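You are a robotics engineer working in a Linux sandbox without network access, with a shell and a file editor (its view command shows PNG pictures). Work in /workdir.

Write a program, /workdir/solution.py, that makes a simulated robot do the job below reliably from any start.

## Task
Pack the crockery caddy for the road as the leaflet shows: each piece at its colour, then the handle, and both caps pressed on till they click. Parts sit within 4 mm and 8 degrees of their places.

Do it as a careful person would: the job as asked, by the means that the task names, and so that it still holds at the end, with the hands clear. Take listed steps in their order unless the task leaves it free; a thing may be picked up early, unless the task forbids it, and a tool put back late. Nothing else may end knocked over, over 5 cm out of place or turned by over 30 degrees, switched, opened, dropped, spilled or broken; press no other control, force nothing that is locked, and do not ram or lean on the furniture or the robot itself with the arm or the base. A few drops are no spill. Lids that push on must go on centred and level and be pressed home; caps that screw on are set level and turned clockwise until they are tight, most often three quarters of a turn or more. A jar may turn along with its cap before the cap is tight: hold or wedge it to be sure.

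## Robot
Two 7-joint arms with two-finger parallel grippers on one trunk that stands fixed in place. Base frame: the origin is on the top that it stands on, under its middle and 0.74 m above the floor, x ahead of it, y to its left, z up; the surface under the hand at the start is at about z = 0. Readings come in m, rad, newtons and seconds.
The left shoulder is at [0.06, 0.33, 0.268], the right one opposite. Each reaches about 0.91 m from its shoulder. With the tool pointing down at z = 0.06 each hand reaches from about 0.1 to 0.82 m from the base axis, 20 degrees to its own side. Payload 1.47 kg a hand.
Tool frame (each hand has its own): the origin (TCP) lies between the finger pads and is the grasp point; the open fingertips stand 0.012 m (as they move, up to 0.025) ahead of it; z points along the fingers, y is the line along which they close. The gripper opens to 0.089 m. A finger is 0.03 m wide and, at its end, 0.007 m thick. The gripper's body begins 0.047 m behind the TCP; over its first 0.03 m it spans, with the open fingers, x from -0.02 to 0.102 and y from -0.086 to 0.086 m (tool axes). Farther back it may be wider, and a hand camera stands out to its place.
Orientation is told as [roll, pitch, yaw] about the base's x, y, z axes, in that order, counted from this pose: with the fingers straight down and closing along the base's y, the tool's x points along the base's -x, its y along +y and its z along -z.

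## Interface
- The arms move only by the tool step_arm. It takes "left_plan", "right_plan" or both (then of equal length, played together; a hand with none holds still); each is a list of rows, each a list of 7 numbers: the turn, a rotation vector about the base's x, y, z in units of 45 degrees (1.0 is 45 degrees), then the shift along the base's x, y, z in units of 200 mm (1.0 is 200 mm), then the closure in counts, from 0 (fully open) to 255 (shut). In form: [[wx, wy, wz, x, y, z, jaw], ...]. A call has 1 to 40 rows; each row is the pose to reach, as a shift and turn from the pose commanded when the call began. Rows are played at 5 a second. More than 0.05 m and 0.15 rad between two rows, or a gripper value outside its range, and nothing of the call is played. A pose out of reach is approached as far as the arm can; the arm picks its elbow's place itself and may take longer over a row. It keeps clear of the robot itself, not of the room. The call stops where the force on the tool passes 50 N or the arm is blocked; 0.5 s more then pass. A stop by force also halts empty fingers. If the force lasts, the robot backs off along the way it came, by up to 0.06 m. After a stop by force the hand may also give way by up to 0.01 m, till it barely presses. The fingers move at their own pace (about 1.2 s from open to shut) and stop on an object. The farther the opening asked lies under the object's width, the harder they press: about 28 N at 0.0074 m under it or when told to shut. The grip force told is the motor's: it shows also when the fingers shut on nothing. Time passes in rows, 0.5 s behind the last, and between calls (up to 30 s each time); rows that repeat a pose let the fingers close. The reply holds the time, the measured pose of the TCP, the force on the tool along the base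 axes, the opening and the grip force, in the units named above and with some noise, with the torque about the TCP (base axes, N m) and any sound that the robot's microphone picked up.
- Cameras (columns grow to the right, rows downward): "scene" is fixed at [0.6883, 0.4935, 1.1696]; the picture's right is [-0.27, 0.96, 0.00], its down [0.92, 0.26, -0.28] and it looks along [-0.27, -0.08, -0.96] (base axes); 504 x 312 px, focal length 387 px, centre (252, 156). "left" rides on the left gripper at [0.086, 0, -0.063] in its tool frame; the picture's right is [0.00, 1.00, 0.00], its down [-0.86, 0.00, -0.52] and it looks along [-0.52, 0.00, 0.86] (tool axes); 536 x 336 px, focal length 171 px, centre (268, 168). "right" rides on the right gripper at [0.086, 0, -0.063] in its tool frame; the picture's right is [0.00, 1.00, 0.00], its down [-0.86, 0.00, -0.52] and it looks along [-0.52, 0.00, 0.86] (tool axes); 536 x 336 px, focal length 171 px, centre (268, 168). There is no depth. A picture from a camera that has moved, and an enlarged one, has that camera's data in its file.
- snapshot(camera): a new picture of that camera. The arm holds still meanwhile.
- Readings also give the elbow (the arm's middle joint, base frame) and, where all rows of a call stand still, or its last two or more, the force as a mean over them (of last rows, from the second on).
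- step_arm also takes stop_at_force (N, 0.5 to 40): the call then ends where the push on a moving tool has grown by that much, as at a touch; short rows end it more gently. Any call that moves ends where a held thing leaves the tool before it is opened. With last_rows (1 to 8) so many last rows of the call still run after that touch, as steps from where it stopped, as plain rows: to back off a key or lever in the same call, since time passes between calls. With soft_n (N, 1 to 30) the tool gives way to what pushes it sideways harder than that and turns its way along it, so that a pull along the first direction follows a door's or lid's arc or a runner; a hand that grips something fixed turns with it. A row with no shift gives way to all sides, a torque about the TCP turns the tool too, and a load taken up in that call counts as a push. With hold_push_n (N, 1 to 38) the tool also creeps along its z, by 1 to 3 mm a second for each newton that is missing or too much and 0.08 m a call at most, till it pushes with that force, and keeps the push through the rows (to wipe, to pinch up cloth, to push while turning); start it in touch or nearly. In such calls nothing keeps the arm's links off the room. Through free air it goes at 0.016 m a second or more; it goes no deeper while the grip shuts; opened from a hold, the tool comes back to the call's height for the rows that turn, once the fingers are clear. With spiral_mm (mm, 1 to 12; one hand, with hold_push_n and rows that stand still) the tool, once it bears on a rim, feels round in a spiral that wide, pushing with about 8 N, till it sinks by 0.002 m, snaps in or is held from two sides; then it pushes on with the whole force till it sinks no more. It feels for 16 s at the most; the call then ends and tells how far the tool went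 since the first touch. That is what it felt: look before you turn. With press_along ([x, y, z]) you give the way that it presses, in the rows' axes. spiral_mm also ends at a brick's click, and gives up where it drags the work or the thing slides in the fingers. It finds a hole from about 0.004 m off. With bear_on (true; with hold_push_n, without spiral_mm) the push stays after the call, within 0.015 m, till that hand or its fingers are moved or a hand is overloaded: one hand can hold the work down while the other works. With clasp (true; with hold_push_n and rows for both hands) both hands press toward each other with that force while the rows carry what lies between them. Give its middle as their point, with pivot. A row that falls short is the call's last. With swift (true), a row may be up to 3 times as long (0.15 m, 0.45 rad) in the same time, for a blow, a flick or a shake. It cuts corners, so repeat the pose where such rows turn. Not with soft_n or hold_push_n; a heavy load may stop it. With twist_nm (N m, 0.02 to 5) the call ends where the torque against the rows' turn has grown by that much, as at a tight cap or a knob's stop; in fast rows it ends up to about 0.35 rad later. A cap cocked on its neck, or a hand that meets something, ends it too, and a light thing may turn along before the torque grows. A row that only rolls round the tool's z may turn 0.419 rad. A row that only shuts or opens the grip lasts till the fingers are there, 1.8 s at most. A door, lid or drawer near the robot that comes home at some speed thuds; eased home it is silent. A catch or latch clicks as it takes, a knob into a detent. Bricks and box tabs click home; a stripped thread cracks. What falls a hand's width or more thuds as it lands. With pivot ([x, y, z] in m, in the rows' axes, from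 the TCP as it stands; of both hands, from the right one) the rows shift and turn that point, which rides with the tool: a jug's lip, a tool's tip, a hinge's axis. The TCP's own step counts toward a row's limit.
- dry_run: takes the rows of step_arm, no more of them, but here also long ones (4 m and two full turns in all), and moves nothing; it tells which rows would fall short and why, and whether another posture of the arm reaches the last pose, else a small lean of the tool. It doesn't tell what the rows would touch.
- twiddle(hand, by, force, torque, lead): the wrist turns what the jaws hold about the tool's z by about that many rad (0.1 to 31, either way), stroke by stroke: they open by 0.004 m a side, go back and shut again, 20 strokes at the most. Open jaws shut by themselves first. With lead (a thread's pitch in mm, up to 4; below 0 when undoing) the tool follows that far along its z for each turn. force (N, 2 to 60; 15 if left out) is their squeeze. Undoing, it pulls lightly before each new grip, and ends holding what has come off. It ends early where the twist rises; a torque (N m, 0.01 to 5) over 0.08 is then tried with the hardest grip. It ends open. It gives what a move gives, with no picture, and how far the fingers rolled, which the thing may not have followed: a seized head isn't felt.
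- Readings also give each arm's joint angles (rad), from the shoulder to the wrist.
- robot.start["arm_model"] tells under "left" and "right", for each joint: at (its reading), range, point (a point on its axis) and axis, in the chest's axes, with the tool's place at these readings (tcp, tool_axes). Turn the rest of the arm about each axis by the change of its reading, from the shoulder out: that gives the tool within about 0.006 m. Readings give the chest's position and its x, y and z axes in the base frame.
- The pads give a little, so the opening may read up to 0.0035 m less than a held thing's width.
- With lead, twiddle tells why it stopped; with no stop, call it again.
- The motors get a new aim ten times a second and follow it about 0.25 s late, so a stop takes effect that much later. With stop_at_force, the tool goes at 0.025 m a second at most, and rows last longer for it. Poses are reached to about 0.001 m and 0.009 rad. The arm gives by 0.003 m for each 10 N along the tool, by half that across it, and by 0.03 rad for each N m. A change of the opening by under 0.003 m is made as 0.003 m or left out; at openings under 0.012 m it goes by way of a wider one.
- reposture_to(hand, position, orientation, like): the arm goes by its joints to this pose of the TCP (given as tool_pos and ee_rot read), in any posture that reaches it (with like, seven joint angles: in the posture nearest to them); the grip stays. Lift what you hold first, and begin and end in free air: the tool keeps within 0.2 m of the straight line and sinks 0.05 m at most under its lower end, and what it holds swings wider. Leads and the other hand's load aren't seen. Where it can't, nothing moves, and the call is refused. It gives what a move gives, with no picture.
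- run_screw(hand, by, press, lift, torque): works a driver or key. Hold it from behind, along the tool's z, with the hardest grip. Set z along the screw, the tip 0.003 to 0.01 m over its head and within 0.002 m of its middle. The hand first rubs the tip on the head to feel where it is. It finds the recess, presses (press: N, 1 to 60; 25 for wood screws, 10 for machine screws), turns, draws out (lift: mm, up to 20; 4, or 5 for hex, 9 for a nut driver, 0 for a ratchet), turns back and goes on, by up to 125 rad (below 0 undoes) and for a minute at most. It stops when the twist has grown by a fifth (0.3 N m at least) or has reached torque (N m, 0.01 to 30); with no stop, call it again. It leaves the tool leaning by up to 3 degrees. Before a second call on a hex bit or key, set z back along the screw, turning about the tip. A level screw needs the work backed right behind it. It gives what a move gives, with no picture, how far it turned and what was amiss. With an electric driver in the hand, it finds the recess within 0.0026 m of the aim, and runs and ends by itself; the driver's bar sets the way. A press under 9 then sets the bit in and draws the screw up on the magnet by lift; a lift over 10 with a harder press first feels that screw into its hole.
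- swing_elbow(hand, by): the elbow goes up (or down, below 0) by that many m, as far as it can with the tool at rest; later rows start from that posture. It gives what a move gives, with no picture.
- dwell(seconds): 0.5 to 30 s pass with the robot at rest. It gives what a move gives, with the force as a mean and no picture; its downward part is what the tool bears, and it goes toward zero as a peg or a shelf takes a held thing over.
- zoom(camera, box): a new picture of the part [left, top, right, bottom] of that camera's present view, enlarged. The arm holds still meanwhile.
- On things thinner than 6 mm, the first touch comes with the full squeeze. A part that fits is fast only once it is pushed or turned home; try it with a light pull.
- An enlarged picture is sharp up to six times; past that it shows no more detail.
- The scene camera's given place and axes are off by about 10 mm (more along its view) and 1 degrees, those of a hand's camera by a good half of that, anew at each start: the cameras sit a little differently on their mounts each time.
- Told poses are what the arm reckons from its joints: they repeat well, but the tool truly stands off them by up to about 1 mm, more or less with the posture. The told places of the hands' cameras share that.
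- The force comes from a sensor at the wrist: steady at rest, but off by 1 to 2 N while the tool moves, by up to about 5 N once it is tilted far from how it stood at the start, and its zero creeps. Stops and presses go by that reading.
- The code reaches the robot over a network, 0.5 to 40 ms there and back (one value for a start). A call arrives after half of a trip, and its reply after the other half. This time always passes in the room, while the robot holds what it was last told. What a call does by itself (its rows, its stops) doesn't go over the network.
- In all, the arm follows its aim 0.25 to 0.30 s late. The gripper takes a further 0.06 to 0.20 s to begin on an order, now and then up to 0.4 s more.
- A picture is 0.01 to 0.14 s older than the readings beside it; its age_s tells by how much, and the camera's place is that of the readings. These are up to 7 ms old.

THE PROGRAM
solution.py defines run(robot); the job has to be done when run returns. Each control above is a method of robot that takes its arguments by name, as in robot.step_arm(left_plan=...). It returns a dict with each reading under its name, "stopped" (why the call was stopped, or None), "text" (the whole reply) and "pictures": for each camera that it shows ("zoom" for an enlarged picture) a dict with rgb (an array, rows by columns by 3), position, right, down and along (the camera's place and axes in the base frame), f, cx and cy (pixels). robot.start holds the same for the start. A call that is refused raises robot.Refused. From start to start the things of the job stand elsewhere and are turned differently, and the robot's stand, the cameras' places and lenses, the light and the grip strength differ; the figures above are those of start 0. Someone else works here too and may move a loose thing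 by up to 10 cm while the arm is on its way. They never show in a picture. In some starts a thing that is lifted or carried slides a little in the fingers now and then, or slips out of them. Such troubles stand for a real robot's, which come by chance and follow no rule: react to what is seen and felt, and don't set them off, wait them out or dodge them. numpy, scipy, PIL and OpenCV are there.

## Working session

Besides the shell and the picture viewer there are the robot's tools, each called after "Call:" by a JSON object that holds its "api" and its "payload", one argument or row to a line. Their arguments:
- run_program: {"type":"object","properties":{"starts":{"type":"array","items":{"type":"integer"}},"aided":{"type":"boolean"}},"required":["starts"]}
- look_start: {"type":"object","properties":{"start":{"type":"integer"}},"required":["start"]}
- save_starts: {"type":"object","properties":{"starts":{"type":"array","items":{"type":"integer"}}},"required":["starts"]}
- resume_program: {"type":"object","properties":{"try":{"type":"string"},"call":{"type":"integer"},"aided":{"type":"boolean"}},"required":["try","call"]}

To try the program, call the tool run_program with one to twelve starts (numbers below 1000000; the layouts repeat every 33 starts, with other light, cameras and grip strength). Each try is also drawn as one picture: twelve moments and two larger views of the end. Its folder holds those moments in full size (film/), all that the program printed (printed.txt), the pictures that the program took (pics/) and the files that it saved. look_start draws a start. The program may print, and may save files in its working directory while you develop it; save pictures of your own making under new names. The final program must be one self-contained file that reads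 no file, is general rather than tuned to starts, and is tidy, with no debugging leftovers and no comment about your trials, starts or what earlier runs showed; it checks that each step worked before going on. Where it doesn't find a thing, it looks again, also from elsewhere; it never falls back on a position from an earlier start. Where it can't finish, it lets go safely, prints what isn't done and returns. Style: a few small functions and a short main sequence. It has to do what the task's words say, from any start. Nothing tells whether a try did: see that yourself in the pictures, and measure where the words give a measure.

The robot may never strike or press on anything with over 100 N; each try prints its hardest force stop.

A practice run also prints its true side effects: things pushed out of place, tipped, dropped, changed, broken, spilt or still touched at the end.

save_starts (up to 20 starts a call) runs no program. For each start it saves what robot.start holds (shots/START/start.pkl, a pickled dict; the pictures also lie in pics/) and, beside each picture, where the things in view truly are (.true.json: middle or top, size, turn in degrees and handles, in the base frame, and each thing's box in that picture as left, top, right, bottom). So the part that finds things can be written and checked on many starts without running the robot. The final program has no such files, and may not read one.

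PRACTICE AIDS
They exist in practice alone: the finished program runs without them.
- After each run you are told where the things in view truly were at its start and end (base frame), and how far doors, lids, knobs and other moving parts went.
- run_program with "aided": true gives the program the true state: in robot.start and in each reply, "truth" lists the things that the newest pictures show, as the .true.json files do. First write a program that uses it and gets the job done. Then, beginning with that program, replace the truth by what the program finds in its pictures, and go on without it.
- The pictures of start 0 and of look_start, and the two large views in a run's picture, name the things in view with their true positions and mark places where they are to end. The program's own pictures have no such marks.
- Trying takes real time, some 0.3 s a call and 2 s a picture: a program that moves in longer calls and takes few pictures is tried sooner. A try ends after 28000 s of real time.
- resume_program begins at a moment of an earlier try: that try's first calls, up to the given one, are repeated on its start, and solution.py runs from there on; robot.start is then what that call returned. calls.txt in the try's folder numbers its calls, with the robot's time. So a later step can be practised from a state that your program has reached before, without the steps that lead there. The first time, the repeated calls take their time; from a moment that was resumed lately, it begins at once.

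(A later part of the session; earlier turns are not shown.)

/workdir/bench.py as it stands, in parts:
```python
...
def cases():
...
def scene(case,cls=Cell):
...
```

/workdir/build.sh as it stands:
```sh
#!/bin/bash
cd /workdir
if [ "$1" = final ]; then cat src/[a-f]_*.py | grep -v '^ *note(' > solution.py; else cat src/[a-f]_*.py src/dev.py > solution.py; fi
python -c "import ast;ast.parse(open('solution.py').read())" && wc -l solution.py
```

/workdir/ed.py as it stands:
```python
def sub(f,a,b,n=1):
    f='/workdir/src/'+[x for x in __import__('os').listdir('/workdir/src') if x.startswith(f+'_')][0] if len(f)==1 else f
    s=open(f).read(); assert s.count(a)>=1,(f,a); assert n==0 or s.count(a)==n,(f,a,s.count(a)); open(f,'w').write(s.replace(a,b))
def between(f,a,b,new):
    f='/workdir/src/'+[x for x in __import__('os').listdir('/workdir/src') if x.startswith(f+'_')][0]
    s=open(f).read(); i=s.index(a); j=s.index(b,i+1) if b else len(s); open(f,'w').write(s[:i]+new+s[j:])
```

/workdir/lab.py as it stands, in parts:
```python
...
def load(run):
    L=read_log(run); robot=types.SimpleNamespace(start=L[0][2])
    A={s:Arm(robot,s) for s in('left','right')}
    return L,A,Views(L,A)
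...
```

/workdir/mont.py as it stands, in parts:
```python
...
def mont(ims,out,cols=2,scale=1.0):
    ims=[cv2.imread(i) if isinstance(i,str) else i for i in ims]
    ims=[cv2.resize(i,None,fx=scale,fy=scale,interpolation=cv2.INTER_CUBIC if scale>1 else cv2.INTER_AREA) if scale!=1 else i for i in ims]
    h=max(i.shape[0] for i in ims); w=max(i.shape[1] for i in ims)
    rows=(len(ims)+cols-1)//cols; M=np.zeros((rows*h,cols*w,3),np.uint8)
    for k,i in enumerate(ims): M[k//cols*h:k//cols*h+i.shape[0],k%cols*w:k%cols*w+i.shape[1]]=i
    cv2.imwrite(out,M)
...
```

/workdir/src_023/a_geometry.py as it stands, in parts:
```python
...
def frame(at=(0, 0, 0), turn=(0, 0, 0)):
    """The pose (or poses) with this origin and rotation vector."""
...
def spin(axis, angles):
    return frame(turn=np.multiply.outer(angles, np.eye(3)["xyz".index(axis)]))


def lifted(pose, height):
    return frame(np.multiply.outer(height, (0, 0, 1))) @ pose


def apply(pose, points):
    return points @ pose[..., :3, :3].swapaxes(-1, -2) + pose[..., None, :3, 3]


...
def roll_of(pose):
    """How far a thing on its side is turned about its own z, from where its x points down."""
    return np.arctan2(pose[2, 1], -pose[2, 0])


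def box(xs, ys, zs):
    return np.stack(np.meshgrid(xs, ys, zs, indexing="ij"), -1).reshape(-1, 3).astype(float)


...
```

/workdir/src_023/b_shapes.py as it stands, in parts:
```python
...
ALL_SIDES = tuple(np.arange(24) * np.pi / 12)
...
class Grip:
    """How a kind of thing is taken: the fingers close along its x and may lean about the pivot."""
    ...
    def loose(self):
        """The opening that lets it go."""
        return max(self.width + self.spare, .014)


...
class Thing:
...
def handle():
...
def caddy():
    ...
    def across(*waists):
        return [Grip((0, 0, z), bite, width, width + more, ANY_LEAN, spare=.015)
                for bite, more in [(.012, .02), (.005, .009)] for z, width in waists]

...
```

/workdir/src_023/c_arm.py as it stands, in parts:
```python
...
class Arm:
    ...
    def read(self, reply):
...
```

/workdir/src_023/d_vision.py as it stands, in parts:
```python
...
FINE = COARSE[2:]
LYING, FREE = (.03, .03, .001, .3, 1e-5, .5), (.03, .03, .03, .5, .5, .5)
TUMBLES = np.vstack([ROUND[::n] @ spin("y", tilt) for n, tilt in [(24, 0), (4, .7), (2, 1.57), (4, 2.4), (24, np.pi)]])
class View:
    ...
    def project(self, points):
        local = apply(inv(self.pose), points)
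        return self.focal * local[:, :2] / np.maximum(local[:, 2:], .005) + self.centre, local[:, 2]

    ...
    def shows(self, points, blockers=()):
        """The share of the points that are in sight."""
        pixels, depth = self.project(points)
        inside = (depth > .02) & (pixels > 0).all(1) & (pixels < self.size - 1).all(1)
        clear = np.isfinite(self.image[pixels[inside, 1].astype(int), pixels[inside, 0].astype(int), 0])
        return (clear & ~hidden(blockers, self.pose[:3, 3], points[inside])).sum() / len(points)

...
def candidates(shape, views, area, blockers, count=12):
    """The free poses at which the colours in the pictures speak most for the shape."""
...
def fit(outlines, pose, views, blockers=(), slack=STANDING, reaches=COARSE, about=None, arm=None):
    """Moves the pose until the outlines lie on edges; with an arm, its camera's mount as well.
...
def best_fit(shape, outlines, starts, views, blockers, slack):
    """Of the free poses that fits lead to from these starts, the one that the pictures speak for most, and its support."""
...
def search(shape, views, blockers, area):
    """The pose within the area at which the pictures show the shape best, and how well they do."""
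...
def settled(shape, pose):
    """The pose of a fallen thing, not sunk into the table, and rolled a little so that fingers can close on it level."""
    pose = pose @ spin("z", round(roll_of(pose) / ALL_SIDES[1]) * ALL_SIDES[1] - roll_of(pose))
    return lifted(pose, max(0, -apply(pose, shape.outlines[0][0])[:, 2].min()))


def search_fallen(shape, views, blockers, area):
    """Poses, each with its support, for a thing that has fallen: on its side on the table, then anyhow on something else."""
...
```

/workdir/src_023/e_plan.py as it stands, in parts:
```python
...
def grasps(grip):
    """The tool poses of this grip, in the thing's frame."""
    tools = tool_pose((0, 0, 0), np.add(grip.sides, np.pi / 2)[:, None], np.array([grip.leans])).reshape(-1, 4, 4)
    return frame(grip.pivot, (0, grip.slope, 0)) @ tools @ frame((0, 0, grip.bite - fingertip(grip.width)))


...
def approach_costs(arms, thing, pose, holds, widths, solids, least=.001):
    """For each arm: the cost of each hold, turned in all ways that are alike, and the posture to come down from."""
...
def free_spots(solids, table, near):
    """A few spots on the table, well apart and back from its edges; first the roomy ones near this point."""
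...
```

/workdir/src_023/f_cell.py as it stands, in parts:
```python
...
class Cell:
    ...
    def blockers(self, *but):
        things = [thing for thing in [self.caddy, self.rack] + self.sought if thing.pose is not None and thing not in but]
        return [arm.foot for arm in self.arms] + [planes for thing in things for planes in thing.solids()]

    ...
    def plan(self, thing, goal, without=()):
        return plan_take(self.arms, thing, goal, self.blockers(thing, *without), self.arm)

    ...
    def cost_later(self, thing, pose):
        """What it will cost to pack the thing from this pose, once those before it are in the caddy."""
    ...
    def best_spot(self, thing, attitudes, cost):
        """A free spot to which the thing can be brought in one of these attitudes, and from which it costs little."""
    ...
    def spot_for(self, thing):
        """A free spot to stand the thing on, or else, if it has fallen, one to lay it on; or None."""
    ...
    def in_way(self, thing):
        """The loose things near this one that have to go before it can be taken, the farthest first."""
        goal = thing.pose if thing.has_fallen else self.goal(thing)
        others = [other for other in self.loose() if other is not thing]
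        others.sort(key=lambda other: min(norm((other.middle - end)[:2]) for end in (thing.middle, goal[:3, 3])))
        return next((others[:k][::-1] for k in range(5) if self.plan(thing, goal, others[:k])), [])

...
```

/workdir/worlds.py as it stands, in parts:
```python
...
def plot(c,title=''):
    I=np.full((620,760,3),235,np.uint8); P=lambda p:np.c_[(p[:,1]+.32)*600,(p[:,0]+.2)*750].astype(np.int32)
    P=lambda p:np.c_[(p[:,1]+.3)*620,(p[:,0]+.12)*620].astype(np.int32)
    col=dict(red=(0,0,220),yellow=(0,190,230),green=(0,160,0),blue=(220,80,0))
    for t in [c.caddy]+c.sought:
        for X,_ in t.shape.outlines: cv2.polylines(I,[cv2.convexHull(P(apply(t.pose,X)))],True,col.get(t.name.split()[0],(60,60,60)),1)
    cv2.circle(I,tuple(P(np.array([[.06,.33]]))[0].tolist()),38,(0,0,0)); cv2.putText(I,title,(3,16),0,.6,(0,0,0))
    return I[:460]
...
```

```bash
cd /workdir; for r in 134 151 150; do echo == $r; grep -E "fallen .*spoon|ASIDE|TROUBLE|DROP" runs/023_start$r/notes.txt | cut -c1-130 | head -44; done
```

```text
== 134
 294 DROP yellow cup [440.2 579.3 161.1] 82.101
 296 TROUBLE yellow cup test drop
 382 ASIDE yellow cup [0.240 0.557] [0.0 0.0 1.0]
 392 TROUBLE yellow cup it is not where it was
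 487 TROUBLE yellow cup it is not where it was
 574 ASIDE yellow cup [0.240 0.557] [0.0 0.0 1.0]
 583 TROUBLE yellow cup it is not where it was
 911 DROP yellow spoon [376.1 281.5 233.2] 94.237
 913 TROUBLE yellow spoon test drop
 998   fallen yellow spoon 0.238 0.463 [-0.839 -0.544 0.001 0.329 0.229 0.006]
 998   fallen yellow spoon 0.463 0.370 [0.386 0.229 -0.894 0.289 0.148 0.070]
1018 DROP green spoon [384.3 320.0 231.4] 93.188
1020 TROUBLE green spoon test drop
1102   fallen green spoon 0.272 0.331 [-0.0 -1.0 -0.0 0.4 0.4 0.0]
1102   fallen green spoon 0.272 0.736 [-0.923 -0.373 0.093 0.450 0.317 0.054]
1102 ASIDE green spoon [0.167 0.557] [1.0 0.0 0.0]
1222   fallen green spoon 0.249 0.651 [1.0 0.0 -0.0 0.2 0.6 0.0]
1222   fallen green spoon 0.651 0.649 [1.0 0.0 0.0 0.2 0.6 0.0]
1222 ASIDE green spoon [0.167 0.557] [1.0 0.0 0.0]
1335   fallen green spoon 0.301 0.629 [1.0 0.0 -0.0 0.2 0.6 0.0]
1335   fallen green spoon 0.629 0.628 [1.0 0.0 -0.0 0.2 0.6 0.0]
1335 ASIDE green spoon [0.167 0.557] [1.0 0.0 0.0]
1448   fallen green spoon 0.222 0.608 [1.0 0.0 -0.0 0.2 0.6 0.0]
1448   fallen green spoon 0.608 0.643 [1.0 0.0 -0.0 0.2 0.6 0.0]
1448 ASIDE yellow cup [0.400 0.037] [0.0 0.0 1.0]
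1457 TROUBLE yellow cup it is not where it was
1542 ASIDE green spoon [0.167 0.557] [1.0 0.0 0.0]
1655   fallen green spoon 0.296 0.613 [1.0 0.0 -0.0 0.2 0.6 0.0]
1655   fallen green spoon 0.613 0.633 [1.0 0.0 -0.0 0.2 0.6 0.0]
1655 ASIDE green spoon [0.167 0.557] [1.0 0.0 0.0]
1767   fallen green spoon 0.278 0.606 [1.0 0.0 -0.0 0.2 0.6 0.0]
1767   fallen green spoon 0.606 0.611 [1.0 0.0 -0.0 0.2 0.6 0.0]
1767 ASIDE green spoon [0.167 0.557] [1.0 0.0 0.0]
1880   fallen green spoon 0.288 0.579 [1.0 -0.0 0.0 0.2 0.6 0.0]
1880   fallen green spoon 0.579 0.612 [1.0 -0.0 0.0 0.2 0.6 0.0]
1880 ASIDE green spoon [0.240 0.557] [0.0 0.0 1.0]
1992   fallen green spoon 0.684 0.360 [0.193 0.980 0.049 0.075 0.692 0.006]
1992   fallen green spoon 0.684 0.698 [0.0 -0.0 1.0 0.2 0.6 0.0]
2059 TROUBLE yellow spoon no room
2143 ASIDE yellow cup [0.240 0.557] [0.0 0.0 1.0]
2152 TROUBLE yellow cup it is not where it was
2236 TROUBLE yellow spoon no room
== 151
 306 DROP yellow cup [439.1 199.4 129.6] 51.449
 308 TROUBLE yellow cup test drop
 394 ASIDE yellow cup [0.360 0.577] [0.0 0.0 1.0]
 722 DROP red spoon [463.3 454.3 180.2] 41.998
 724 TROUBLE red spoon test drop
 810   fallen red spoon 0.271 0.626 [0.399 -0.916 0.026 0.435 0.531 0.006]
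 810   fallen red spoon 0.626 0.631 [0.398 -0.917 0.010 0.436 0.531 0.006]
 810 ASIDE red spoon [0.187 0.557] [1.0 0.0 0.0]
 924   fallen red spoon 0.248 0.615 [1.0 0.0 -0.0 0.2 0.6 0.0]
 924   fallen red spoon 0.615 0.611 [1.0 0.0 -0.0 0.2 0.6 0.0]
 924 ASIDE red spoon [0.187 0.557] [1.0 0.0 0.0]
1037   fallen red spoon 0.270 0.570 [1.0 0.0 -0.0 0.2 0.6 0.0]
1037   fallen red spoon 0.570 0.588 [1.0 0.0 -0.0 0.2 0.6 0.0]
1037 ASIDE red spoon [0.187 0.557] [1.0 0.0 0.0]
1149   fallen red spoon 0.253 0.527 [1.0 0.0 -0.0 0.2 0.6 0.0]
1149   fallen red spoon 0.527 0.590 [1.0 0.0 -0.0 0.2 0.6 0.0]
1149 ASIDE red spoon [0.260 0.557] [0.0 0.0 1.0]
1264   fallen red spoon 0.661 0.123 [-0.1 -1.0 0.0 0.3 0.6 0.0]
1264   fallen red spoon 0.661 0.698 [-0.0 -0.0 1.0 0.3 0.6 0.0]
1316 DROP yellow spoon [379.9 283.3 233.6] 93.867
1318 TROUBLE yellow spoon test drop
1420 DROP green spoon [401.1 440.7 218.8] 80.833
1422 TROUBLE green spoon test drop
1506   fallen green spoon 0.343 0.611 [0.1 -1.0 0.0 0.4 0.6 0.0]
1506   fallen green spoon 0.611 0.724 [0.144 -0.981 0.132 0.373 0.566 0.006]
1506 ASIDE green spoon [0.187 0.557] [1.0 0.0 0.0]
1618   fallen green spoon 0.286 0.650 [1.0 0.0 -0.0 0.2 0.6 0.0]
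1618   fallen green spoon 0.650 0.650 [1.0 0.0 0.0 0.2 0.6 0.0]
1618 ASIDE green spoon [0.187 0.557] [1.0 0.0 0.0]
1732   fallen green spoon 0.295 0.585 [1.0 0.0 -0.0 0.2 0.6 0.0]
1732   fallen green spoon 0.585 0.652 [1.0 0.0 0.0 0.2 0.6 0.0]
1732 ASIDE green spoon [0.260 0.557] [0.0 0.0 1.0]
1845   fallen green spoon 0.657 0.310 [-1.0 -0.0 -0.0 0.4 0.5 0.0]
1845   fallen green spoon 0.657 0.689 [-0.0 -0.0 1.0 0.3 0.6 0.0]
1964 DROP salt pot [427.1 301.2 203.5] 150.819
1966 TROUBLE salt pot test drop
2053 TROUBLE salt pot no room
2134 TROUBLE salt pot no room
== 150
 226 DROP red cup [443.5 223.6 131.2] 52.141
 228 TROUBLE red cup test drop
 314 ASIDE red cup [0.220 0.677] [0.0 0.0 1.0]
 732 DROP red spoon [420.3 440.0 219.3] 80.594
 734 TROUBLE red spoon test drop
 817   fallen red spoon 0.211 0.581 [0.646 -0.763 -0.001 0.389 0.546 0.006]
 817   fallen red spoon 0.581 0.620 [0.645 -0.761 0.071 0.389 0.547 0.006]
 917 ASIDE red spoon [0.240 0.557] [0.0 0.0 1.0]
 934 TROUBLE red spoon it slipped out of the fingers
1019   fallen red spoon 0.266 0.651 [0.892 -0.451 -0.005 0.378 0.535 0.007]
1019   fallen red spoon 0.651 0.664 [0.895 -0.447 -0.015 0.378 0.535 0.008]
1019 ASIDE red spoon [0.167 0.557] [1.0 0.0 0.0]
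1136   fallen red spoon 0.167 0.641 [1.0 -0.0 0.0 0.2 0.6 0.0]
1136   fallen red spoon 0.641 0.634 [1.0 -0.0 -0.0 0.2 0.6 0.0]
1136 ASIDE red spoon [0.240 0.557] [0.0 0.0 1.0]
1251   fallen red spoon 0.525 0.469 [-0.244 -0.970 -0.006 0.337 0.289 0.007]
1251   fallen red spoon 0.525 0.538 [0.0 -0.0 1.0 0.2 0.6 0.0]
1302 DROP salt pot [400.3 499.6 105.1] 52.064
1304 TROUBLE salt pot test drop
1390 TROUBLE salt pot no room
1472 TROUBLE salt pot no room
```

```bash
cd /workdir; export OMP_NUM_THREADS=1; ./build.sh; cat lab.py t21.py t18.py; (python t26.py runs/023_start13[2-9] > v/t26a.txt 2>&1 &) ; python t26.py runs/023_start14* runs/023_start15* ; sleep 5; cat v/t26a.txt
```

```text
1642 solution.py
import pickle,types,json,time,glob,sys,os
import numpy as np
def note(*a): print(*[np.round(x,4) if isinstance(x,(np.ndarray,float)) else x for x in a])
exec(''.join(open(f).read() for f in sorted(glob.glob('/workdir/src/[a-f]_*.py'))))
from mont import mont
np.set_printoptions(precision=4,suppress=True,linewidth=200)
def truth(s):
    T={}
    for c in ('scene','left','right'):
        for t in json.load(open(f'/workdir/shots/{s}/pics/000_{c}.true.json'))['things']: T[t['name'].replace('picnic ','')]=t
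    return T
from logs import *
class Views(dict):
    def __init__(s,L,A): s.L,s.A=L,A
    def __missing__(s,i):
        l=s.L[i]; a=s.A[l[1]['camera']]; a.read(readings(s.L,i)); p=list(l[2]['pictures'].values())[0]
        v=View(p,a,l[0]=='snapshot'); v.id=i; v.rgb=p['rgb']; return v
def readings(L,i):
    while 'left_ee_rot' not in L[i][2]: i-=1
    return L[i][2]
def load(run):
    L=read_log(run); robot=types.SimpleNamespace(start=L[0][2])
    A={s:Arm(robot,s) for s in('left','right')}
    return L,A,Views(L,A)
def draw(v,items,raw=False):
    I=(v.rgb if raw else np.nan_to_num(v.image,nan=90).clip(0,255).astype(np.uint8))[...,::-1].copy()
    for outl,pose in items:
        for X,_ in outl:
            uv,d=v.project(apply(pose,X))
            if d.min()>.01: cv2.polylines(I,[np.clip(cv2.convexHull(uv.astype(np.float32))*16,-1e6,1e6).astype(np.int32)],True,(255,0,255),1,cv2.LINE_AA,4)
    cv2.putText(I,str(getattr(v,'id','')),(3,16),0,.55,(0,255,255))
    return I
def yaw(T): return np.degrees(np.arctan2(T[1,0],T[0,0]))
"""First-survey views of a run, calibrated (cached)."""
from replay import *
import lab, replay
def first_views(run):
    run=rundir(run); L,A,V=load(run); f=f'v/mount_{os.path.basename(run)}.pkl'
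    ids=[i for i,l in enumerate(L) if l[0] in('snapshot','zoom')][:52]
    views=[V[i] for i in ids]
    if not os.path.exists(f):
        c=Cell(types.SimpleNamespace(start=L[0][2]))
        for s in('right','left'): pose=c.calibrate(A[s],[v for v in views if v.arm.side==s])
        pickle.dump(({s:(a.gain,a.mount) for s,a in A.items()},pose),open(f,'wb'))
    cal,pose=pickle.load(open(f,'rb'))
    for k,(g,m) in cal.items(): A[k].gain,A[k].mount=g,m
    for v in views: v.develop()
    return L,A,views,pose
if __name__=='__main__':
  for run in sys.argv[1:]:
    L,A,views,pose=first_views(run)
    bl=[a.foot for a in A.values()]+Thing('c',caddy(),pose=pose).solids(); sh=leaflet(); wide=[v for v in views if v.wide]
    out=[]
    for p in candidates(sh,wide,TABLE,bl):
        q,s=best_fit(sh,sh.outlines,[p],wide,bl,sh.slack)
        if q is not None: out.append('%.2f@(%.3f %.3f %.0f)'%(s,q[0,3],q[1,3],yaw(q)))
    print(run[5:],*out,flush=True)
from worlds import *
import lab; lab.note=lambda *a:None
class Dry(Cell):
    def setq(s,q): s.arm.joints=q; s.arm.pose=s.arm.forward(q[None])[0][0]
    def goto(s,pose): s.setq(s.arm.follow(s.arm.joints[None],pose[None])[0][0])
    def travel(s,posture,height=None):
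        if height:
            t0=time.process_time(); pts=s.outline()
            low=low_route(s.arm,posture,height,pts,s.blockers(s.held)+surroundings(s.arm),s.table); s.cpu.append(time.process_time()-t0)
            if low:
                J=np.vstack([np.linspace(a,b,8) for a,b in zip(low,low[1:])]); T=s.arm.forward(J)[0]; z=apply(T,pts)[...,2].min(1)
                s.paths.append((s.held.name,T[:,:3,3],z,s.arm.forward(np.array(low))[0][:,:3,3]))
                d=norm(np.diff(T[:,:2,3],axis=0),axis=1)
                s.out.append('%s %d:%d'%(''.join(w[0] for w in s.held.name.split()),len(low)-1,1000*(d@z[1:])/d.sum()))
            else: s.out.append(s.held.name+' HIGH')
        s.setq(posture)
    def take(s,thing,spot=None):
        way=s.plan(thing,s.goal(thing) if spot is None else spot); s.arm=way.arm; s.setq(way.posture); s.goto(thing.pose@way.hold); s.arm.opening=0
        s.held,s.grip,s.hold,s.origin=thing,way.grip,way.hold,thing.pose
    def carry(s,spot=None):
        goal=s.goal(s.held) if spot is None else spot
        way=plan_put(s.arm,s.held,s.grip,s.hold,goal,s.blockers(s.held)); s.travel(way.posture,None if s.held in s.plates else (goal@way.hold)[2,3]+s.held.entry+.04)
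    def insert(s): s.carry()
    def set_down(s,spot): s.carry(spot); s.release(spot)
    def release(s,pose): s.held.pose,s.held=pose,None; s.arm.opening=s.grip.loose
    def press(s,cap): pass
    def inspect(s,step): return True
    def recover(s): s.held=None
def trial(W,name):
    c=Dry(types.SimpleNamespace(start=pickle.load(open('shots/0/start.pkl','rb')))); c.table=np.array([-.1,-.4,.51,1.]); c.out=[]; c.paths=[]; c.cpu=[]
    for t in [c.caddy,c.rack]+c.sought: t.pose=W[t.name]
    for t in c.plates: t.pose=c.goal(t); t.packed=True
    I=plot(c,str(name))
    clear_corners(c)
    try:
        for g in c.steps[1:]: do_step(c,g)
    except Trouble as e: print(e)
    P=lambda p:np.c_[(p[:,1]+.3)*620,(p[:,0]+.12)*620].astype(np.int32)
    for n,p,z,st in c.paths:
        q=P(p)
        for a,b,h in zip(q,q[1:],z): cv2.line(I,tuple(a.tolist()),tuple(b.tolist()),(0,150,0) if h<.05 else (200,120,0) if h<.095 else (0,140,255) if h<.15 else (0,0,255),1)
        for a in P(st): cv2.circle(I,tuple(a.tolist()),2,(0,0,0),-1)
    cv2.imwrite(f'v/low{name}.png',I)
    print(name,'cpu %.1f'%np.mean(c.cpu),'; '.join(c.out),'NOT DONE' if not all(t.packed for t in c.parts) else '',flush=True)
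if __name__=='__main__':
  for s in map(int,sys.argv[1:]): trial(world(s),s)
023_141 yellow plate 0.41 green plate 0.43 red plate 0.44 BAD red plate 7 yellow plate 6 green plate 7 blue plate 6
023_143 red plate 0.37 green plate 0.45 red cup 0.46 BAD red plate 6 yellow plate 6 green plate 6 blue plate 6
023_147 green cup 0.48 yellow plate 0.48 red plate 0.49 BAD red plate 6 yellow plate 6 green plate 5 blue plate 6
023_150 red plate 0.42 yellow plate 0.42 yellow cup 0.44 BAD red plate 6 yellow plate 7 green plate 6 blue plate 6
023_151 red plate 0.40 yellow plate 0.43 red cup 0.50 BAD red plate 6
023_132 red plate 0.45 blue cup 0.50 red cup 0.51 BAD red plate 5 yellow plate 6 green plate 5 blue plate 5
023_134 red plate 0.45 yellow plate 0.49 leaflet 0.51 BAD red plate 6 yellow plate 5 green plate 6 blue plate 6
023_135 red plate 0.45 yellow plate 0.46 green plate 0.47 BAD red plate 5 yellow plate 6 blue plate 5
023_136 red plate 0.44 red cup 0.44 yellow cup 0.44 BAD red plate 5 yellow plate 5 blue plate 6
023_139 red plate 0.44 yellow plate 0.46 red cup 0.47 BAD red plate 5 yellow plate 6 green plate 5 blue plate 5
```

```bash
cd /workdir; export OMP_NUM_THREADS=1; cp v/bench.pkl v/bench_old.pkl; rm v/bench.pkl; python - <<'E'
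from bench import *
C=cases(); print(len(C))
for k,c in enumerate(C):
    if '023' in c[0]: T=c[4][c[2]]; print(k,c[0][5:],c[1],c[2],'t%d'%T['tilt'],np.round(T['centre'],3))
O=pickle.load(open('v/bench_old.pkl','rb')); print([ (a[0],a[1],a[2])==(b[0],b[1],b[2]) for a,b in zip(O,C)].count(False))
E
```

```text
128
93 023_start132 194 red spoon t89 [0.268 0.108 0.008]
94 023_start132 308 red spoon t90 [0.184 0.036 0.006]
95 023_start132 812 yellow cup t87 [0.225 0.537 0.028]
96 023_start132 1079 green cup t87 [0.216 0.627 0.028]
97 023_start132 1501 yellow spoon t87 [0.372 0.255 0.06 ]
98 023_start134 1102 green spoon t85 [0.384 0.291 0.059]
99 023_start134 1222 green spoon t90 [0.239 0.558 0.006]
100 023_start135 585 yellow cup t39 [0.483 0.252 0.048]
101 023_start135 1038 yellow spoon t85 [0.482 0.474 0.012]
102 023_start135 1151 yellow spoon t85 [0.298 0.557 0.012]
103 023_start135 1265 yellow spoon t90 [0.298 0.544 0.006]
104 023_start136 447 blue cup t87 [0.155 0.612 0.028]
105 023_start136 704 yellow cup t14 [0.436 0.345 0.047]
106 023_start136 962 green cup t87 [0.317 0.559 0.028]
107 023_start136 1074 green cup t87 [0.24  0.557 0.028]
108 023_start139 309 red cup t87 [0.329 0.527 0.028]
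109 023_start141 312 red cup t87 [0.388 0.914 0.028]
110 023_start141 603 yellow cup t88 [0.263 0.517 0.028]
111 023_start141 1097 green spoon t85 [0.509 0.565 0.012]
112 023_start141 1240 green spoon t85 [0.26  0.559 0.012]
113 023_start141 1578 green spoon t90 [0.259 0.578 0.006]
114 023_start143 415 green cup t17 [0.225 0.419 0.127]
115 023_start143 1292 blue spoon t90 [0.36  0.484 0.006]
116 023_start143 1578 green spoon t90 [0.534 0.479 0.006]
117 023_start143 1578 salt pot t90 [0.479 0.376 0.017]
118 023_start150 314 red cup t34 [0.482 0.293 0.049]
119 023_start150 817 red spoon t90 [0.436 0.493 0.006]
120 023_start150 1019 red spoon t90 [0.443 0.504 0.006]
121 023_start150 1136 red spoon t90 [0.238 0.558 0.006]
122 023_start150 1390 salt pot t90 [0.431 0.51  0.017]
123 023_start151 394 yellow cup t87 [0.472 0.324 0.028]
124 023_start151 810 red spoon t90 [0.465 0.464 0.006]
125 023_start151 924 red spoon t90 [0.263 0.559 0.006]
126 023_start151 1506 green spoon t86 [0.383 0.495 0.011]
127 023_start151 1618 green spoon t90 [0.261 0.556 0.006]
0
```

```bash
cd /workdir; export OMP_NUM_THREADS=1; (python bench.py 0 1 $(seq 93 110) > v/b_a.txt 2>&1 &); cat > t35.py <<'E'
from bench import *
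from t34 import D
for k in map(int,sys.argv[1:]):
    case=cases()[k]; c,t,views=scene(case,D); views=views(); c.acts=[]; c.target=t
    pose,score=search(t.shape,views,c.blockers(),c.table); kind='up'
    for kd,f in zip(('lie','free'),search_fallen(t.shape,views,c.blockers(),c.table)):
        print('  ',kd,'%.3f'%f[1],f[0][:3,2],f[0][:3,3],np.degrees(roll_of(f[0])))
        if f[1]>score+.08: (pose,score),kind=f,kd
    t.pose=pose; pickle.dump(pose,open(f'v/pose{k}.pkl','wb'))
    print(k,t.name,kind,t.is_askew,t.has_fallen)
    s=c.best_spot(t,t.shape.stances,c.cost_later); print('  stand',None if s is None else s[:2,3])
E
python t35.py 99 125 122 117
```

```text
   lie 0.652 [ 0.9999  0.0111 -0.0105] [0.166  0.5574 0.0072] 149.99999999999997
   free 0.648 [1.     0.0058 0.0031] [0.1668 0.5577 0.0065] 149.99999999999997
99 green spoon lie True True
  stand [0.24  0.557]
   lie 0.615 [ 0.9999  0.0013 -0.0115] [0.1895 0.5595 0.0068] 149.99999999999997
   free 0.611 [ 1.      0.001  -0.0068] [0.189  0.5595 0.0063] 149.99999999999997
125 red spoon lie True True
  stand [0.26  0.557]
   lie 0.392 [-0.9991  0.0415 -0.0071] [0.4606 0.5088 0.0175] 2.917650407254624e-17
   free 0.371 [ 0.6183  0.0774 -0.7821] [0.4116 0.5058 0.0559] -150.0
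122 salt pot up False False
  stand None
   lie 0.421 [-0.359   0.9333  0.0017] [0.4935 0.3372 0.0174] -1.9558779003071698e-16
   free 0.433 [ 0.4038 -0.9142 -0.0345] [0.4714 0.3921 0.019 ] 180.0
117 salt pot lie False True
  stand None
```

```bash
cd /workdir; export OMP_NUM_THREADS=1; cat > t36.py <<'E'
from bench import *
from t34 import D
from worlds import plot
k=int(sys.argv[1]); case=cases()[k]; c,t,views=scene(case,D); c.acts=[]; c.target=t
t.pose=pickle.load(open(f'v/pose{k}.pkl','rb'))
cv2.imwrite('v/a.png',plot(c,str(k)))
S=c.blockers(t); print(c.table)
for g in t.rescues:
    H=grasps(g); takes=list(approach_costs(c.arms,t,t.pose,H,(g.opening,g.width),S))
    print(g.pivot,g.bite,[(round(l,2),*[round(tk[i].min(),1) for tk,_ in takes]) for i,l in enumerate(g.leans) if np.isfinite([tk[i].min() for tk,_ in takes]).any()])
for spot in free_spots(S,c.table,c.caddy.pose[:3,3]):
    for g in t.rescues[:1]+t.rescues[2:3]:
        H=grasps(g); puts=list(approach_costs(c.arms,t,spot,H,(g.loose,g.width),S))
        print(spot[:2,3],g.bite,[(round(l,2),*[round(tk[i].min(),1) for tk,_ in puts]) for i,l in enumerate(g.leans) if np.isfinite([tk[i].min() for tk,_ in puts]).any() and l>0])
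    print('   later',c.cost_later(t,spot))
E
python t36.py 117 2>&1 | sed 's/np.float64//g' | cut -c1-260; cat v/b_a.txt
```

```text
Traceback (most recent call last):
  File "/workdir/t36.py", line 6, in <module>
    cv2.imwrite('v/a.png',plot(c,str(k)))
                          ~~~~^^^^^^^^^^
  File "/workdir/worlds.py", line 19, in plot
    for X,_ in t.shape.outlines: cv2.polylines(I,[cv2.convexHull(P(apply(t.pose,X)))],True,col.get(t.name.split()[0],(60,60,60)),1)
                                                                   ~~~~~^^^^^^^^^^
  File "<string>", line 45, in apply
TypeError: 'NoneType' object is not subscriptable
128 cases
93 023_132 red spoon t89 z8 lie 0.58 e2 a1 45s 
94 023_132 red spoon t90 z6 lie 0.63 e2 a0 46s 
95 023_132 yellow cup t87 z28 lie 0.48 e1 a1 26s 
96 023_132 green cup t87 z28 lie 0.48 e1 a0 23s 
```

```bash
cd /workdir; export OMP_NUM_THREADS=1; sed -n 10,30p worlds.py; python - <<'E'
import ed
s=open('worlds.py').read()
s=s.replace("        for X,_ in t.shape.outlines: cv2","        if t.pose is None: continue\n        for X,_ in t.shape.outlines: cv2")
open('worlds.py','w').write(s)
E
python t36.py 117 2>&1 | sed 's/np.float64//g' | cut -c1-260
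```

```text
def cell_for(W,s=0):
    c=Cell(types.SimpleNamespace(start=pickle.load(open(f'shots/{s}/start.pkl','rb'))))
    for t in [c.caddy,c.rack]+c.sought: t.pose=W[t.name]
    return c
def plot(c,title=''):
    I=np.full((620,760,3),235,np.uint8); P=lambda p:np.c_[(p[:,1]+.32)*600,(p[:,0]+.2)*750].astype(np.int32)
    P=lambda p:np.c_[(p[:,1]+.3)*620,(p[:,0]+.12)*620].astype(np.int32)
    col=dict(red=(0,0,220),yellow=(0,190,230),green=(0,160,0),blue=(220,80,0))
    for t in [c.caddy]+c.sought:
        for X,_ in t.shape.outlines: cv2.polylines(I,[cv2.convexHull(P(apply(t.pose,X)))],True,col.get(t.name.split()[0],(60,60,60)),1)
    cv2.circle(I,tuple(P(np.array([[.06,.33]]))[0].tolist()),38,(0,0,0)); cv2.putText(I,title,(3,16),0,.6,(0,0,0))
    return I[:460]
if __name__=='__main__':
    mont([plot(cell_for(world(s)),str(s)) for s in (0,1,2,3,4,5,6,7,9,10,11)],'v/a.png',3,.8)
[-0.1   -0.403  0.56   1.004]
(0, 0, 0.047) 0.012 []
(0, 0, 0.02) 0.012 []
(0, 0, 0.047) 0.005 []
(0, 0, 0.02) 0.005 []
[0.24  0.557] 0.012 [((0.17), (inf), (0.4)), ((0.5), (inf), (0.5)), ((0.68), (inf), (0.8)), ((0.85), (inf), (1.2)), ((1.02), (inf), (1.8)), ((1.2), (inf), (2.3))]
[0.24  0.557] 0.005 [((0.17), (inf), (0.3)), ((0.5), (inf), (0.5)), ((0.68), (inf), (0.7)), ((0.85), (inf), (1.2)), ((1.02), (inf), (1.7)), ((1.2), (inf), (2.2))]
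   later 5.730146926192856
[0.4   0.037] 0.012 [((0.17), (0.1), (0.1)), ((0.5), (0.3), (0.3)), ((0.68), (0.5), (0.6)), ((0.85), (0.8), (0.9)), ((1.02), (1.1), (1.3)), ((1.2), (1.6), (1.7))]
[0.4   0.037] 0.005 [((0.17), (0.0), (0.1)), ((0.5), (0.3), (0.3)), ((0.68), (0.5), (0.6)), ((0.85), (0.7), (0.9)), ((1.02), (1.1), (1.2)), ((1.2), (1.5), (1.7))]
   later 5.627043467067701
[0.3   0.637] 0.012 [((0.17), (inf), (0.1)), ((0.5), (inf), (0.4)), ((0.68), (inf), (0.6)), ((0.85), (inf), (1.0)), ((1.02), (inf), (1.4)), ((1.2), (inf), (1.9))]
[0.3   0.637] 0.005 [((0.17), (inf), (0.1)), ((0.5), (inf), (0.4)), ((0.68), (inf), (0.6)), ((0.85), (inf), (0.9)), ((1.02), (inf), (1.4)), ((1.2), (inf), (1.9))]
   later 5.722104241140335
[ 0.38  -0.063] 0.012 [((0.17), (0.1), (0.0)), ((0.5), (0.3), (0.3)), ((0.68), (0.5), (0.5)), ((0.85), (0.8), (0.8)), ((1.02), (1.1), (1.1)), ((1.2), (1.7), (1.6))]
[ 0.38  -0.063] 0.005 [((0.17), (0.0), (0.0)), ((0.5), (0.3), (0.3)), ((0.68), (0.5), (0.5)), ((0.85), (0.8), (0.7)), ((1.02), (1.1), (1.1)), ((1.2), (1.6), (1.5))]
   later 5.622257679699818
[ 0.48  -0.023] 0.012 [((0.17), (0.0), (0.0)), ((0.5), (0.3), (0.3)), ((0.68), (0.5), (0.5)), ((0.85), (0.7), (0.7)), ((1.02), (1.1), (1.1)), ((1.2), (1.5), (1.5))]
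[ 0.48  -0.023] 0.005 [((0.17), (0.0), (0.0)), ((0.5), (0.3), (0.3)), ((0.68), (0.5), (0.5)), ((0.85), (0.7), (0.7)), ((1.02), (1.1), (1.1)), ((1.2), (1.5), (1.5))]
   later 5.620641861392026
[0.22  0.697] 0.012 [((0.17), (inf), (0.2)), ((0.5), (inf), (0.4)), ((0.68), (inf), (0.6)), ((0.85), (inf), (0.9)), ((1.02), (inf), (1.3)), ((1.2), (inf), (2.0))]
[0.22  0.697] 0.005 [((0.17), (inf), (0.2)), ((0.5), (inf), (0.4)), ((0.68), (inf), (0.6)), ((0.85), (inf), (0.8)), ((1.02), (inf), (1.2)), ((1.2), (inf), (2.0))]
   later 5.705178334820709
[0.32  0.737] 0.012 [((0.17), (inf), (0.1)), ((0.5), (inf), (0.4)), ((0.68), (inf), (0.6)), ((0.85), (inf), (0.9)), ((1.02), (inf), (1.3)), ((1.2), (inf), (1.7))]
[0.32  0.737] 0.005 [((0.17), (inf), (0.1)), ((0.5), (inf), (0.4)), ((0.68), (inf), (0.6)), ((0.85), (inf), (0.9)), ((1.02), (inf), (1.2)), ((1.2), (inf), (1.7))]
   later 5.713897887047577
[ 0.46  -0.123] 0.012 [((0.17), (0.0), (0.0)), ((0.5), (0.3), (0.3)), ((0.68), (0.5), (0.5)), ((0.85), (0.8), (0.7)), ((1.02), (1.1), (1.1)), ((1.2), (1.6), (1.5))]
[ 0.46  -0.123] 0.005 [((0.17), (0.0), (0.0)), ((0.5), (0.3), (0.3)), ((0.68), (0.5), (0.5)), ((0.85), (0.7), (0.7)), ((1.02), (1.1), (1.0)), ((1.2), (1.6), (1.5))]
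   later 5.620151066508117
```

View /workdir/v/a.png

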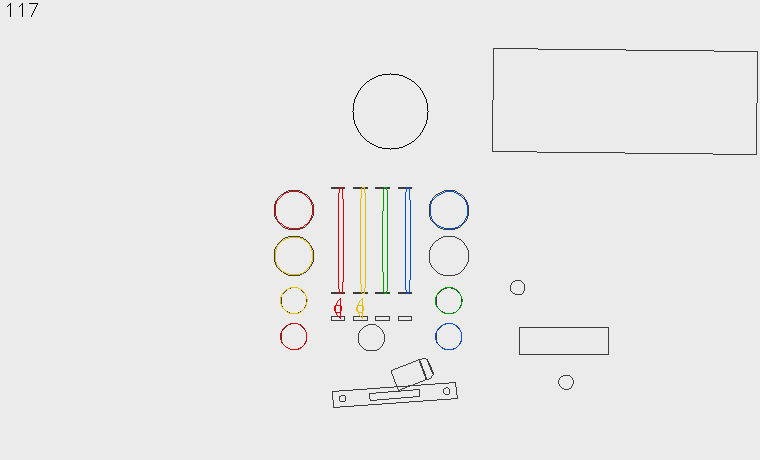

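```bash
cd /workdir; export OMP_NUM_THREADS=1; python - <<'E'
import ed
ed.between('d','def settled(','def search_fallen(','''def settled(shape, pose):
    """The pose of a fallen thing: rolled a little so that fingers can close on it level, and flat on the table if it nearly is."""
    roll, points = round(roll_of(pose) / ALL_SIDES[1]) * ALL_SIDES[1], shape.outlines[0][0]
    pose = pose @ spin("z", roll - roll_of(pose))
    flat = spin("z", np.arctan2(pose[1, 2], pose[0, 2])) @ shape.falls[0] @ spin("z", roll)
    flat[:2, 3] = pose[:2, 3]
    return flat if abs(apply(flat - pose, points)).max() < .003 else lifted(pose, max(0, -apply(pose, points)[:, 2].min()))


''')
E
cat > t37.py <<'E'
from bench import *
from t34 import D
from worlds import plot
ims=[]
for k in map(int,sys.argv[1:]):
    case=cases()[k]; c,t,views=scene(case,D); c.acts=[]; c.target=t
    t.pose=pickle.load(open(f'v/pose{k}.pkl','rb'))
    if k==122: t.pose=frame((.4606,.5088,.0175))@spin('z',np.arctan2(.0415,-.9991))@spin('y',np.pi/2)
    ims.append(plot(c,str(k)))
    print(k,[o.name for o in c.in_way(t)], 'alone',c.plan(t,t.pose,c.loose()) is not None, 'nocaddy',c.plan(t,t.pose,c.loose()+[c.caddy]) is not None)
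    for o in c.in_way(t): s=c.spot_for(o); print('   ',o.name,None if s is None else s[:2,3])
mont(ims,'v/a.png',2,.8)
E
python t37.py 117 122; cat v/b_a.txt | tail -n +6; grep -n -E "salt|TROUBLE" runs/023_start143/notes.txt | tail -12 | cut -c1-140
```

```text
117 ['handle'] alone True nocaddy True
    handle None
122 [] alone False nocaddy False
97 023_132 yellow spoon t87 z60 free 0.60 e1 a-1 46s 
98 023_134 green spoon t85 z59 free 0.76 e2 a-0 43s 
353:1578   there salt pot [-0.4 -1.5 -0.0] 0.289
363:1578   fallen salt pot 0.262 0.418 [-0.374 0.927 0.002 0.494 0.337 0.017]
364:1578   fallen salt pot 0.418 0.428 [-0.418 0.893 0.166 0.496 0.338 0.011]
365:1578   search salt pot [0.494 0.337 0.017] 0.418
384:1697   there salt pot [0.714 0.120 -0.001] 0.406
398:1697 TROUBLE salt pot no room
404:1781   there salt pot [-0.116 0.706 -0.000] 0.405
418:1790 TROUBLE green cup it is not where it was
423:1874   there salt pot [0.203 -0.892 -0.001] 0.413
434:1874 TROUBLE salt pot no room
440:1956   there salt pot [-0.1 1.1 -0.0] 0.406
451:1956 GIVEN UP salt pot
```

View /workdir/v/a.png

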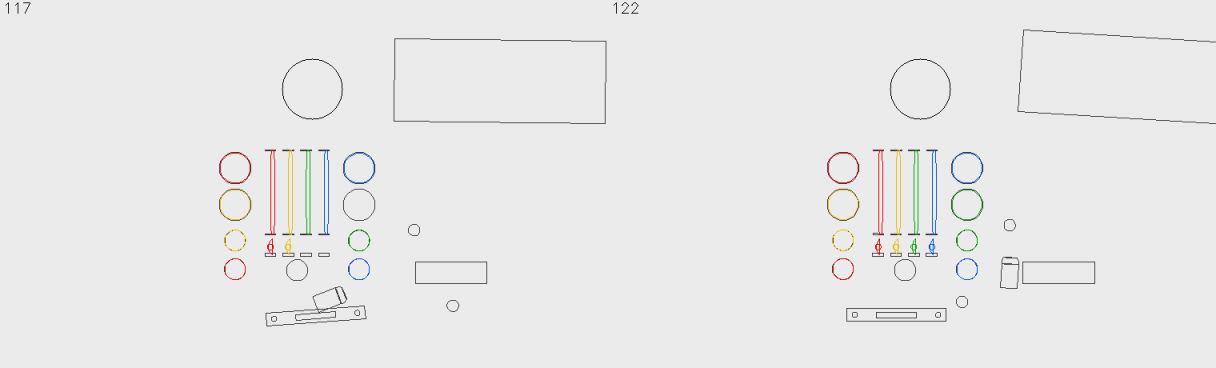

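```bash
cd /workdir; export OMP_NUM_THREADS=1; python - <<'E'
import ed
ed.sub('b','''    by_rim = [''','''    def by_ends(length):
        return [Grip((0, 0, length / 2), bite, length, length + .016, (0,), slope=np.pi / 2) for bite in (.01, .002)]

    by_rim = [''')
ed.sub('b','''across((.032, .042))) for''','''across((.032, .042)) + by_ends(.038)) for''')
ed.sub('b','''across((.047, .034), (.02, .034)))''','''across((.047, .034), (.02, .034)) + by_ends(.061))''')
ed.sub('b','''    top = Thing("handle", handle(), [Grip((0, 0, .044), .018, .0114, .035)], seat''','''    top = Thing("handle", handle(), by_arch, seat''')
ed.sub('b','''    by_bowl = ''','''    by_arch = [Grip((0, 0, .044), bite, .0114, opening) for bite, opening in [(.018, .035), (.007, .024)]]
    by_bowl = ''')
E
sed -i 's/^    for o in c.in_way(t).*/&\n    s=c.spot_for(t); print("   own",None if s is None else (s[:2,3],s[:3,2]))/' t37.py; python t37.py 117 122; python bench.py 0 1 $(seq 111 127)
```

```text
117 ['handle'] alone True nocaddy True
    handle [0.24  0.557]
   own None
122 [] alone True nocaddy True
   own (array([0.2125, 0.557 ]), array([1., 0., 0.]))
128 cases
111 023_141 green spoon t85 z12 free 0.61 e1 a-0 39s 
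112 023_141 green spoon t85 z12 free 0.61 e2 a-0 38s 
113 023_141 green spoon t90 z6 lie 0.69 e2 a-0 35s 
114 023_143 green cup t17 z127 free 0.44 e100 a-3 24s BAD
115 023_143 blue spoon t90 z6 lie 0.63 e1 a-0 37s 
116 023_143 green spoon t90 z6 lie 0.62 e2 a-0 33s 
117 023_143 salt pot t90 z17 lie 0.42 e11 a-0 30s BAD
118 023_150 red cup t34 z49 free 0.62 e2 a-1 27s 
119 023_150 red spoon t90 z6 lie 0.58 e3 a-0 38s 
120 023_150 red spoon t90 z6 lie 0.65 e2 a-0 40s 
121 023_150 red spoon t90 z6 lie 0.64 e2 a-0 39s 
122 023_150 salt pot t90 z17 up 0.33 e79 a-90 33s BAD
123 023_151 yellow cup t87 z28 lie 0.50 e0 a0 27s 
124 023_151 red spoon t90 z6 lie 0.63 e0 a-0 40s 
125 023_151 red spoon t90 z6 lie 0.61 e1 a-0 40s 
Still running in the background as job /tmp/bash_jobs.1000/63a0b7048194 (pid 3358).
```

```bash
cd /workdir; export OMP_NUM_THREADS=1; cat > t38.py <<'E'
from bench import *
ims=[]
for k in map(int,sys.argv[1:]):
    case=cases()[k]; c,t,views=scene(case); views=views(); T=case[4][t.name]; print(T)
    ctr=np.array([T['centre']]); pts=ctr+box(*[(-.04,.04)]*3); sel=[]
    for v in views:
        if v.shows(ctr,c.blockers())>.5:
            uv,d=v.project(ctr); sel.append((v.focal/d[0],v))
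    sel.sort(key=lambda x:-x[0])
    for s,v in sel[:12:2]:
        uv=v.project(ctr)[0][0]; r=int(.055*s)
        I=cv2.getRectSubPix(np.nan_to_num(v.image,nan=90).clip(0,255).astype(np.uint8)[...,::-1].copy(),(2*r,2*r),tuple(uv.tolist()))
        ims.append(cv2.resize(I,(220,220),interpolation=cv2.INTER_CUBIC))
mont(ims,'v/a.png',6,1)
E
python t38.py 117 122; python - <<'E'
import pickle
C=pickle.load(open('/workdir/v/bench.pkl','rb'))
print([(k,c[0][5:],c[1],c[4][c[2]]['tilt']) for k,c in enumerate(C) if 'salt' in c[2]])
E
```

```text
{'name': 'salt pot', 'centre': [0.479, 0.376, 0.017], 'size': [0.034, 0.034, 0.062], 'yaw': -156.0, 'tilt': 90, 'foot_top_z': [-0.006, 0.04]}
{'name': 'salt pot', 'centre': [0.431, 0.51, 0.017], 'size': [0.034, 0.034, 0.062], 'yaw': -93.0, 'tilt': 90, 'foot_top_z': [-0.004, 0.038]}
[(117, '023_start143', 1578, 90), (122, '023_start150', 1390, 90)]
```

View /workdir/v/a.png

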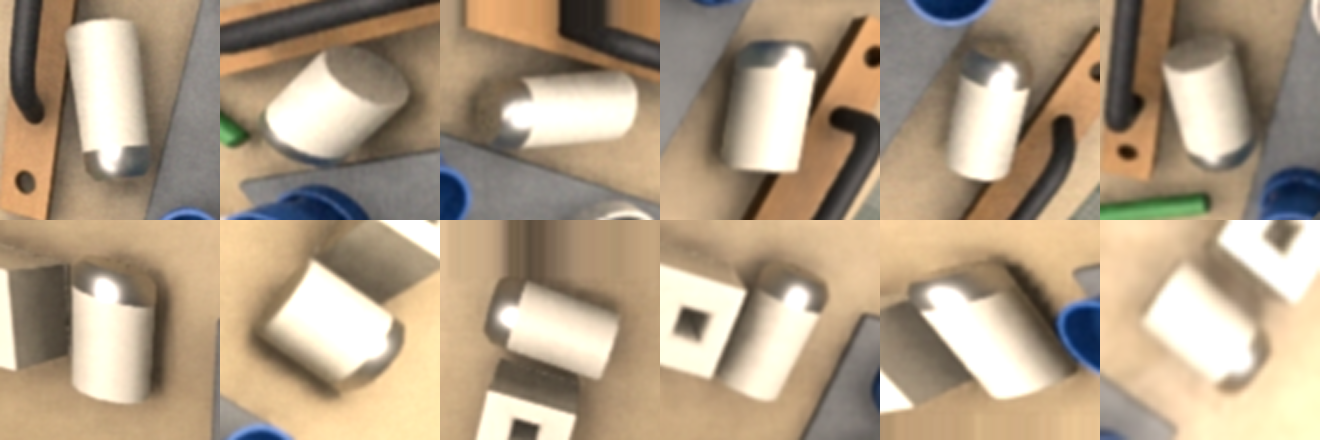

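```bash
cd /workdir; export OMP_NUM_THREADS=1; cat v/b_a.txt | tail -n +8; cat /tmp/bash_jobs.1000/63a0b7048194/stdout | tail -2; python - <<'E'
import ed
ed.between('d','def search_fallen(',None,'''def either_way(shape, pose, turn):
    """The pose and its twin with the ends changed by this turn, each also shifted lengthwise and rolled."""
    middle = frame((0, 0, shape.outlines[0][0][:, 2].max() / 2))
    about = frame((pose @ middle)[:3, 3])
    others = frame(box([0], [0], (-.012, 0, .012))) if shape.doubts is None else shape.doubts[::3]
    return np.vstack([pose @ others, about @ frame(turn=np.pi * turn) @ inv(about) @ pose @ others])


def search_fallen(shape, views, blockers, area):
    """Poses, each with its support, for a thing that has fallen: on its side on the table, then anyhow on something else."""
    wide, core = [view for view in views if view.wide], shape.marks[0][0].mean(0, keepdims=True)
    rests = np.vstack([lifted(shape.falls, height) for height in (0, .015, .03, .05, .09)])
    spots = [apply(pose, core)[0] for pose in candidates(replace(shape, rests=rests), wide, area, blockers, 3)]
    lying = [frame((spot - apply(fall, core)[0]) * (1, 1, 0)) @ fall for spot in spots for fall in shape.falls]
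    anyhow = [frame(spot) @ tumble @ frame(-core[0]) for spot in spots for tumble in TUMBLES]
    for starts, slack in [(lying, LYING), (anyhow, FREE)]:
        pose, _ = best_fit(shape, shape.outlines if shape.doubts is None else shape.outlines[:1], starts, wide, blockers, slack)
        if pose is not None:
            twins = either_way(shape, pose, pose[:3, 1] if slack is FREE else np.eye(3)[2])
            pose, score = best_fit(shape, shape.outlines, twins, wide, blockers, slack)
        if pose is not None:
            yield settled(shape, fit(shape.outlines, pose, views, blockers, slack, FINE)), score
''')
ed.sub('b','''for profile in (lid, lid[2:], ((.017, 0), lid[0]))]''','''for profile in (((.017, 0), lid[0]), lid, lid[2:])]''')
E
grep -n "outlines\[0\]\|outlines\[:1\]" src/*.py; (python bench.py 0 1 88 114 > v/b_a.txt &) ; python bench.py 0 1 117 122; sleep 20; cat v/b_a.txt
```

```text
99 023_134 green spoon t90 z6 lie 0.65 e0 a1 39s 
100 023_135 yellow cup t39 z48 free 0.60 e2 a-1 30s 
101 023_135 yellow spoon t85 z12 free 0.70 e1 a0 41s 
102 023_135 yellow spoon t85 z12 free 0.70 e1 a0 39s 
103 023_135 yellow spoon t90 z6 lie 0.71 e2 a0 39s 
104 023_136 blue cup t87 z28 lie 0.50 e1 a1 21s 
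105 023_136 yellow cup t14 z47 free 0.56 e1 a-0 26s 
106 023_136 green cup t87 z28 lie 0.53 e2 a3 25s 
107 023_136 green cup t87 z28 lie 0.47 e2 a0 26s 
108 023_139 red cup t87 z28 lie 0.49 e1 a-1 26s 
109 023_141 red cup t87 z28 lie 0.48 e1 a-0 16s 
110 023_141 yellow cup t88 z28 lie 0.51 e2 a1 28s 
125 023_151 red spoon t90 z6 lie 0.61 e1 a-0 40s 
126 023_151 green spoon t86 z11 free 0.71 e4 a-4 38s 
src/d_vision.py:265:    plain = shape.outlines if shape.doubts is None else shape.outlines[:1]
src/d_vision.py:278:    roll, points = round(roll_of(pose) / ALL_SIDES[1]) * ALL_SIDES[1], shape.outlines[0][0]
src/d_vision.py:287:    middle = frame((0, 0, shape.outlines[0][0][:, 2].max() / 2))
src/d_vision.py:301:        pose, _ = best_fit(shape, shape.outlines if shape.doubts is None else shape.outlines[:1], starts, wide, blockers, slack)
128 cases
117 023_143 salt pot t90 z17 lie 0.46 e1 a-0 35s 
122 023_150 salt pot t90 z17 lie 0.51 e1 a-0 35s 
128 cases
88 022_113 blue spoon t90 z6 lie 0.73 e1 a-0 30s 
114 023_143 green cup t17 z127 free 0.47 e104 a-9 30s BAD
```

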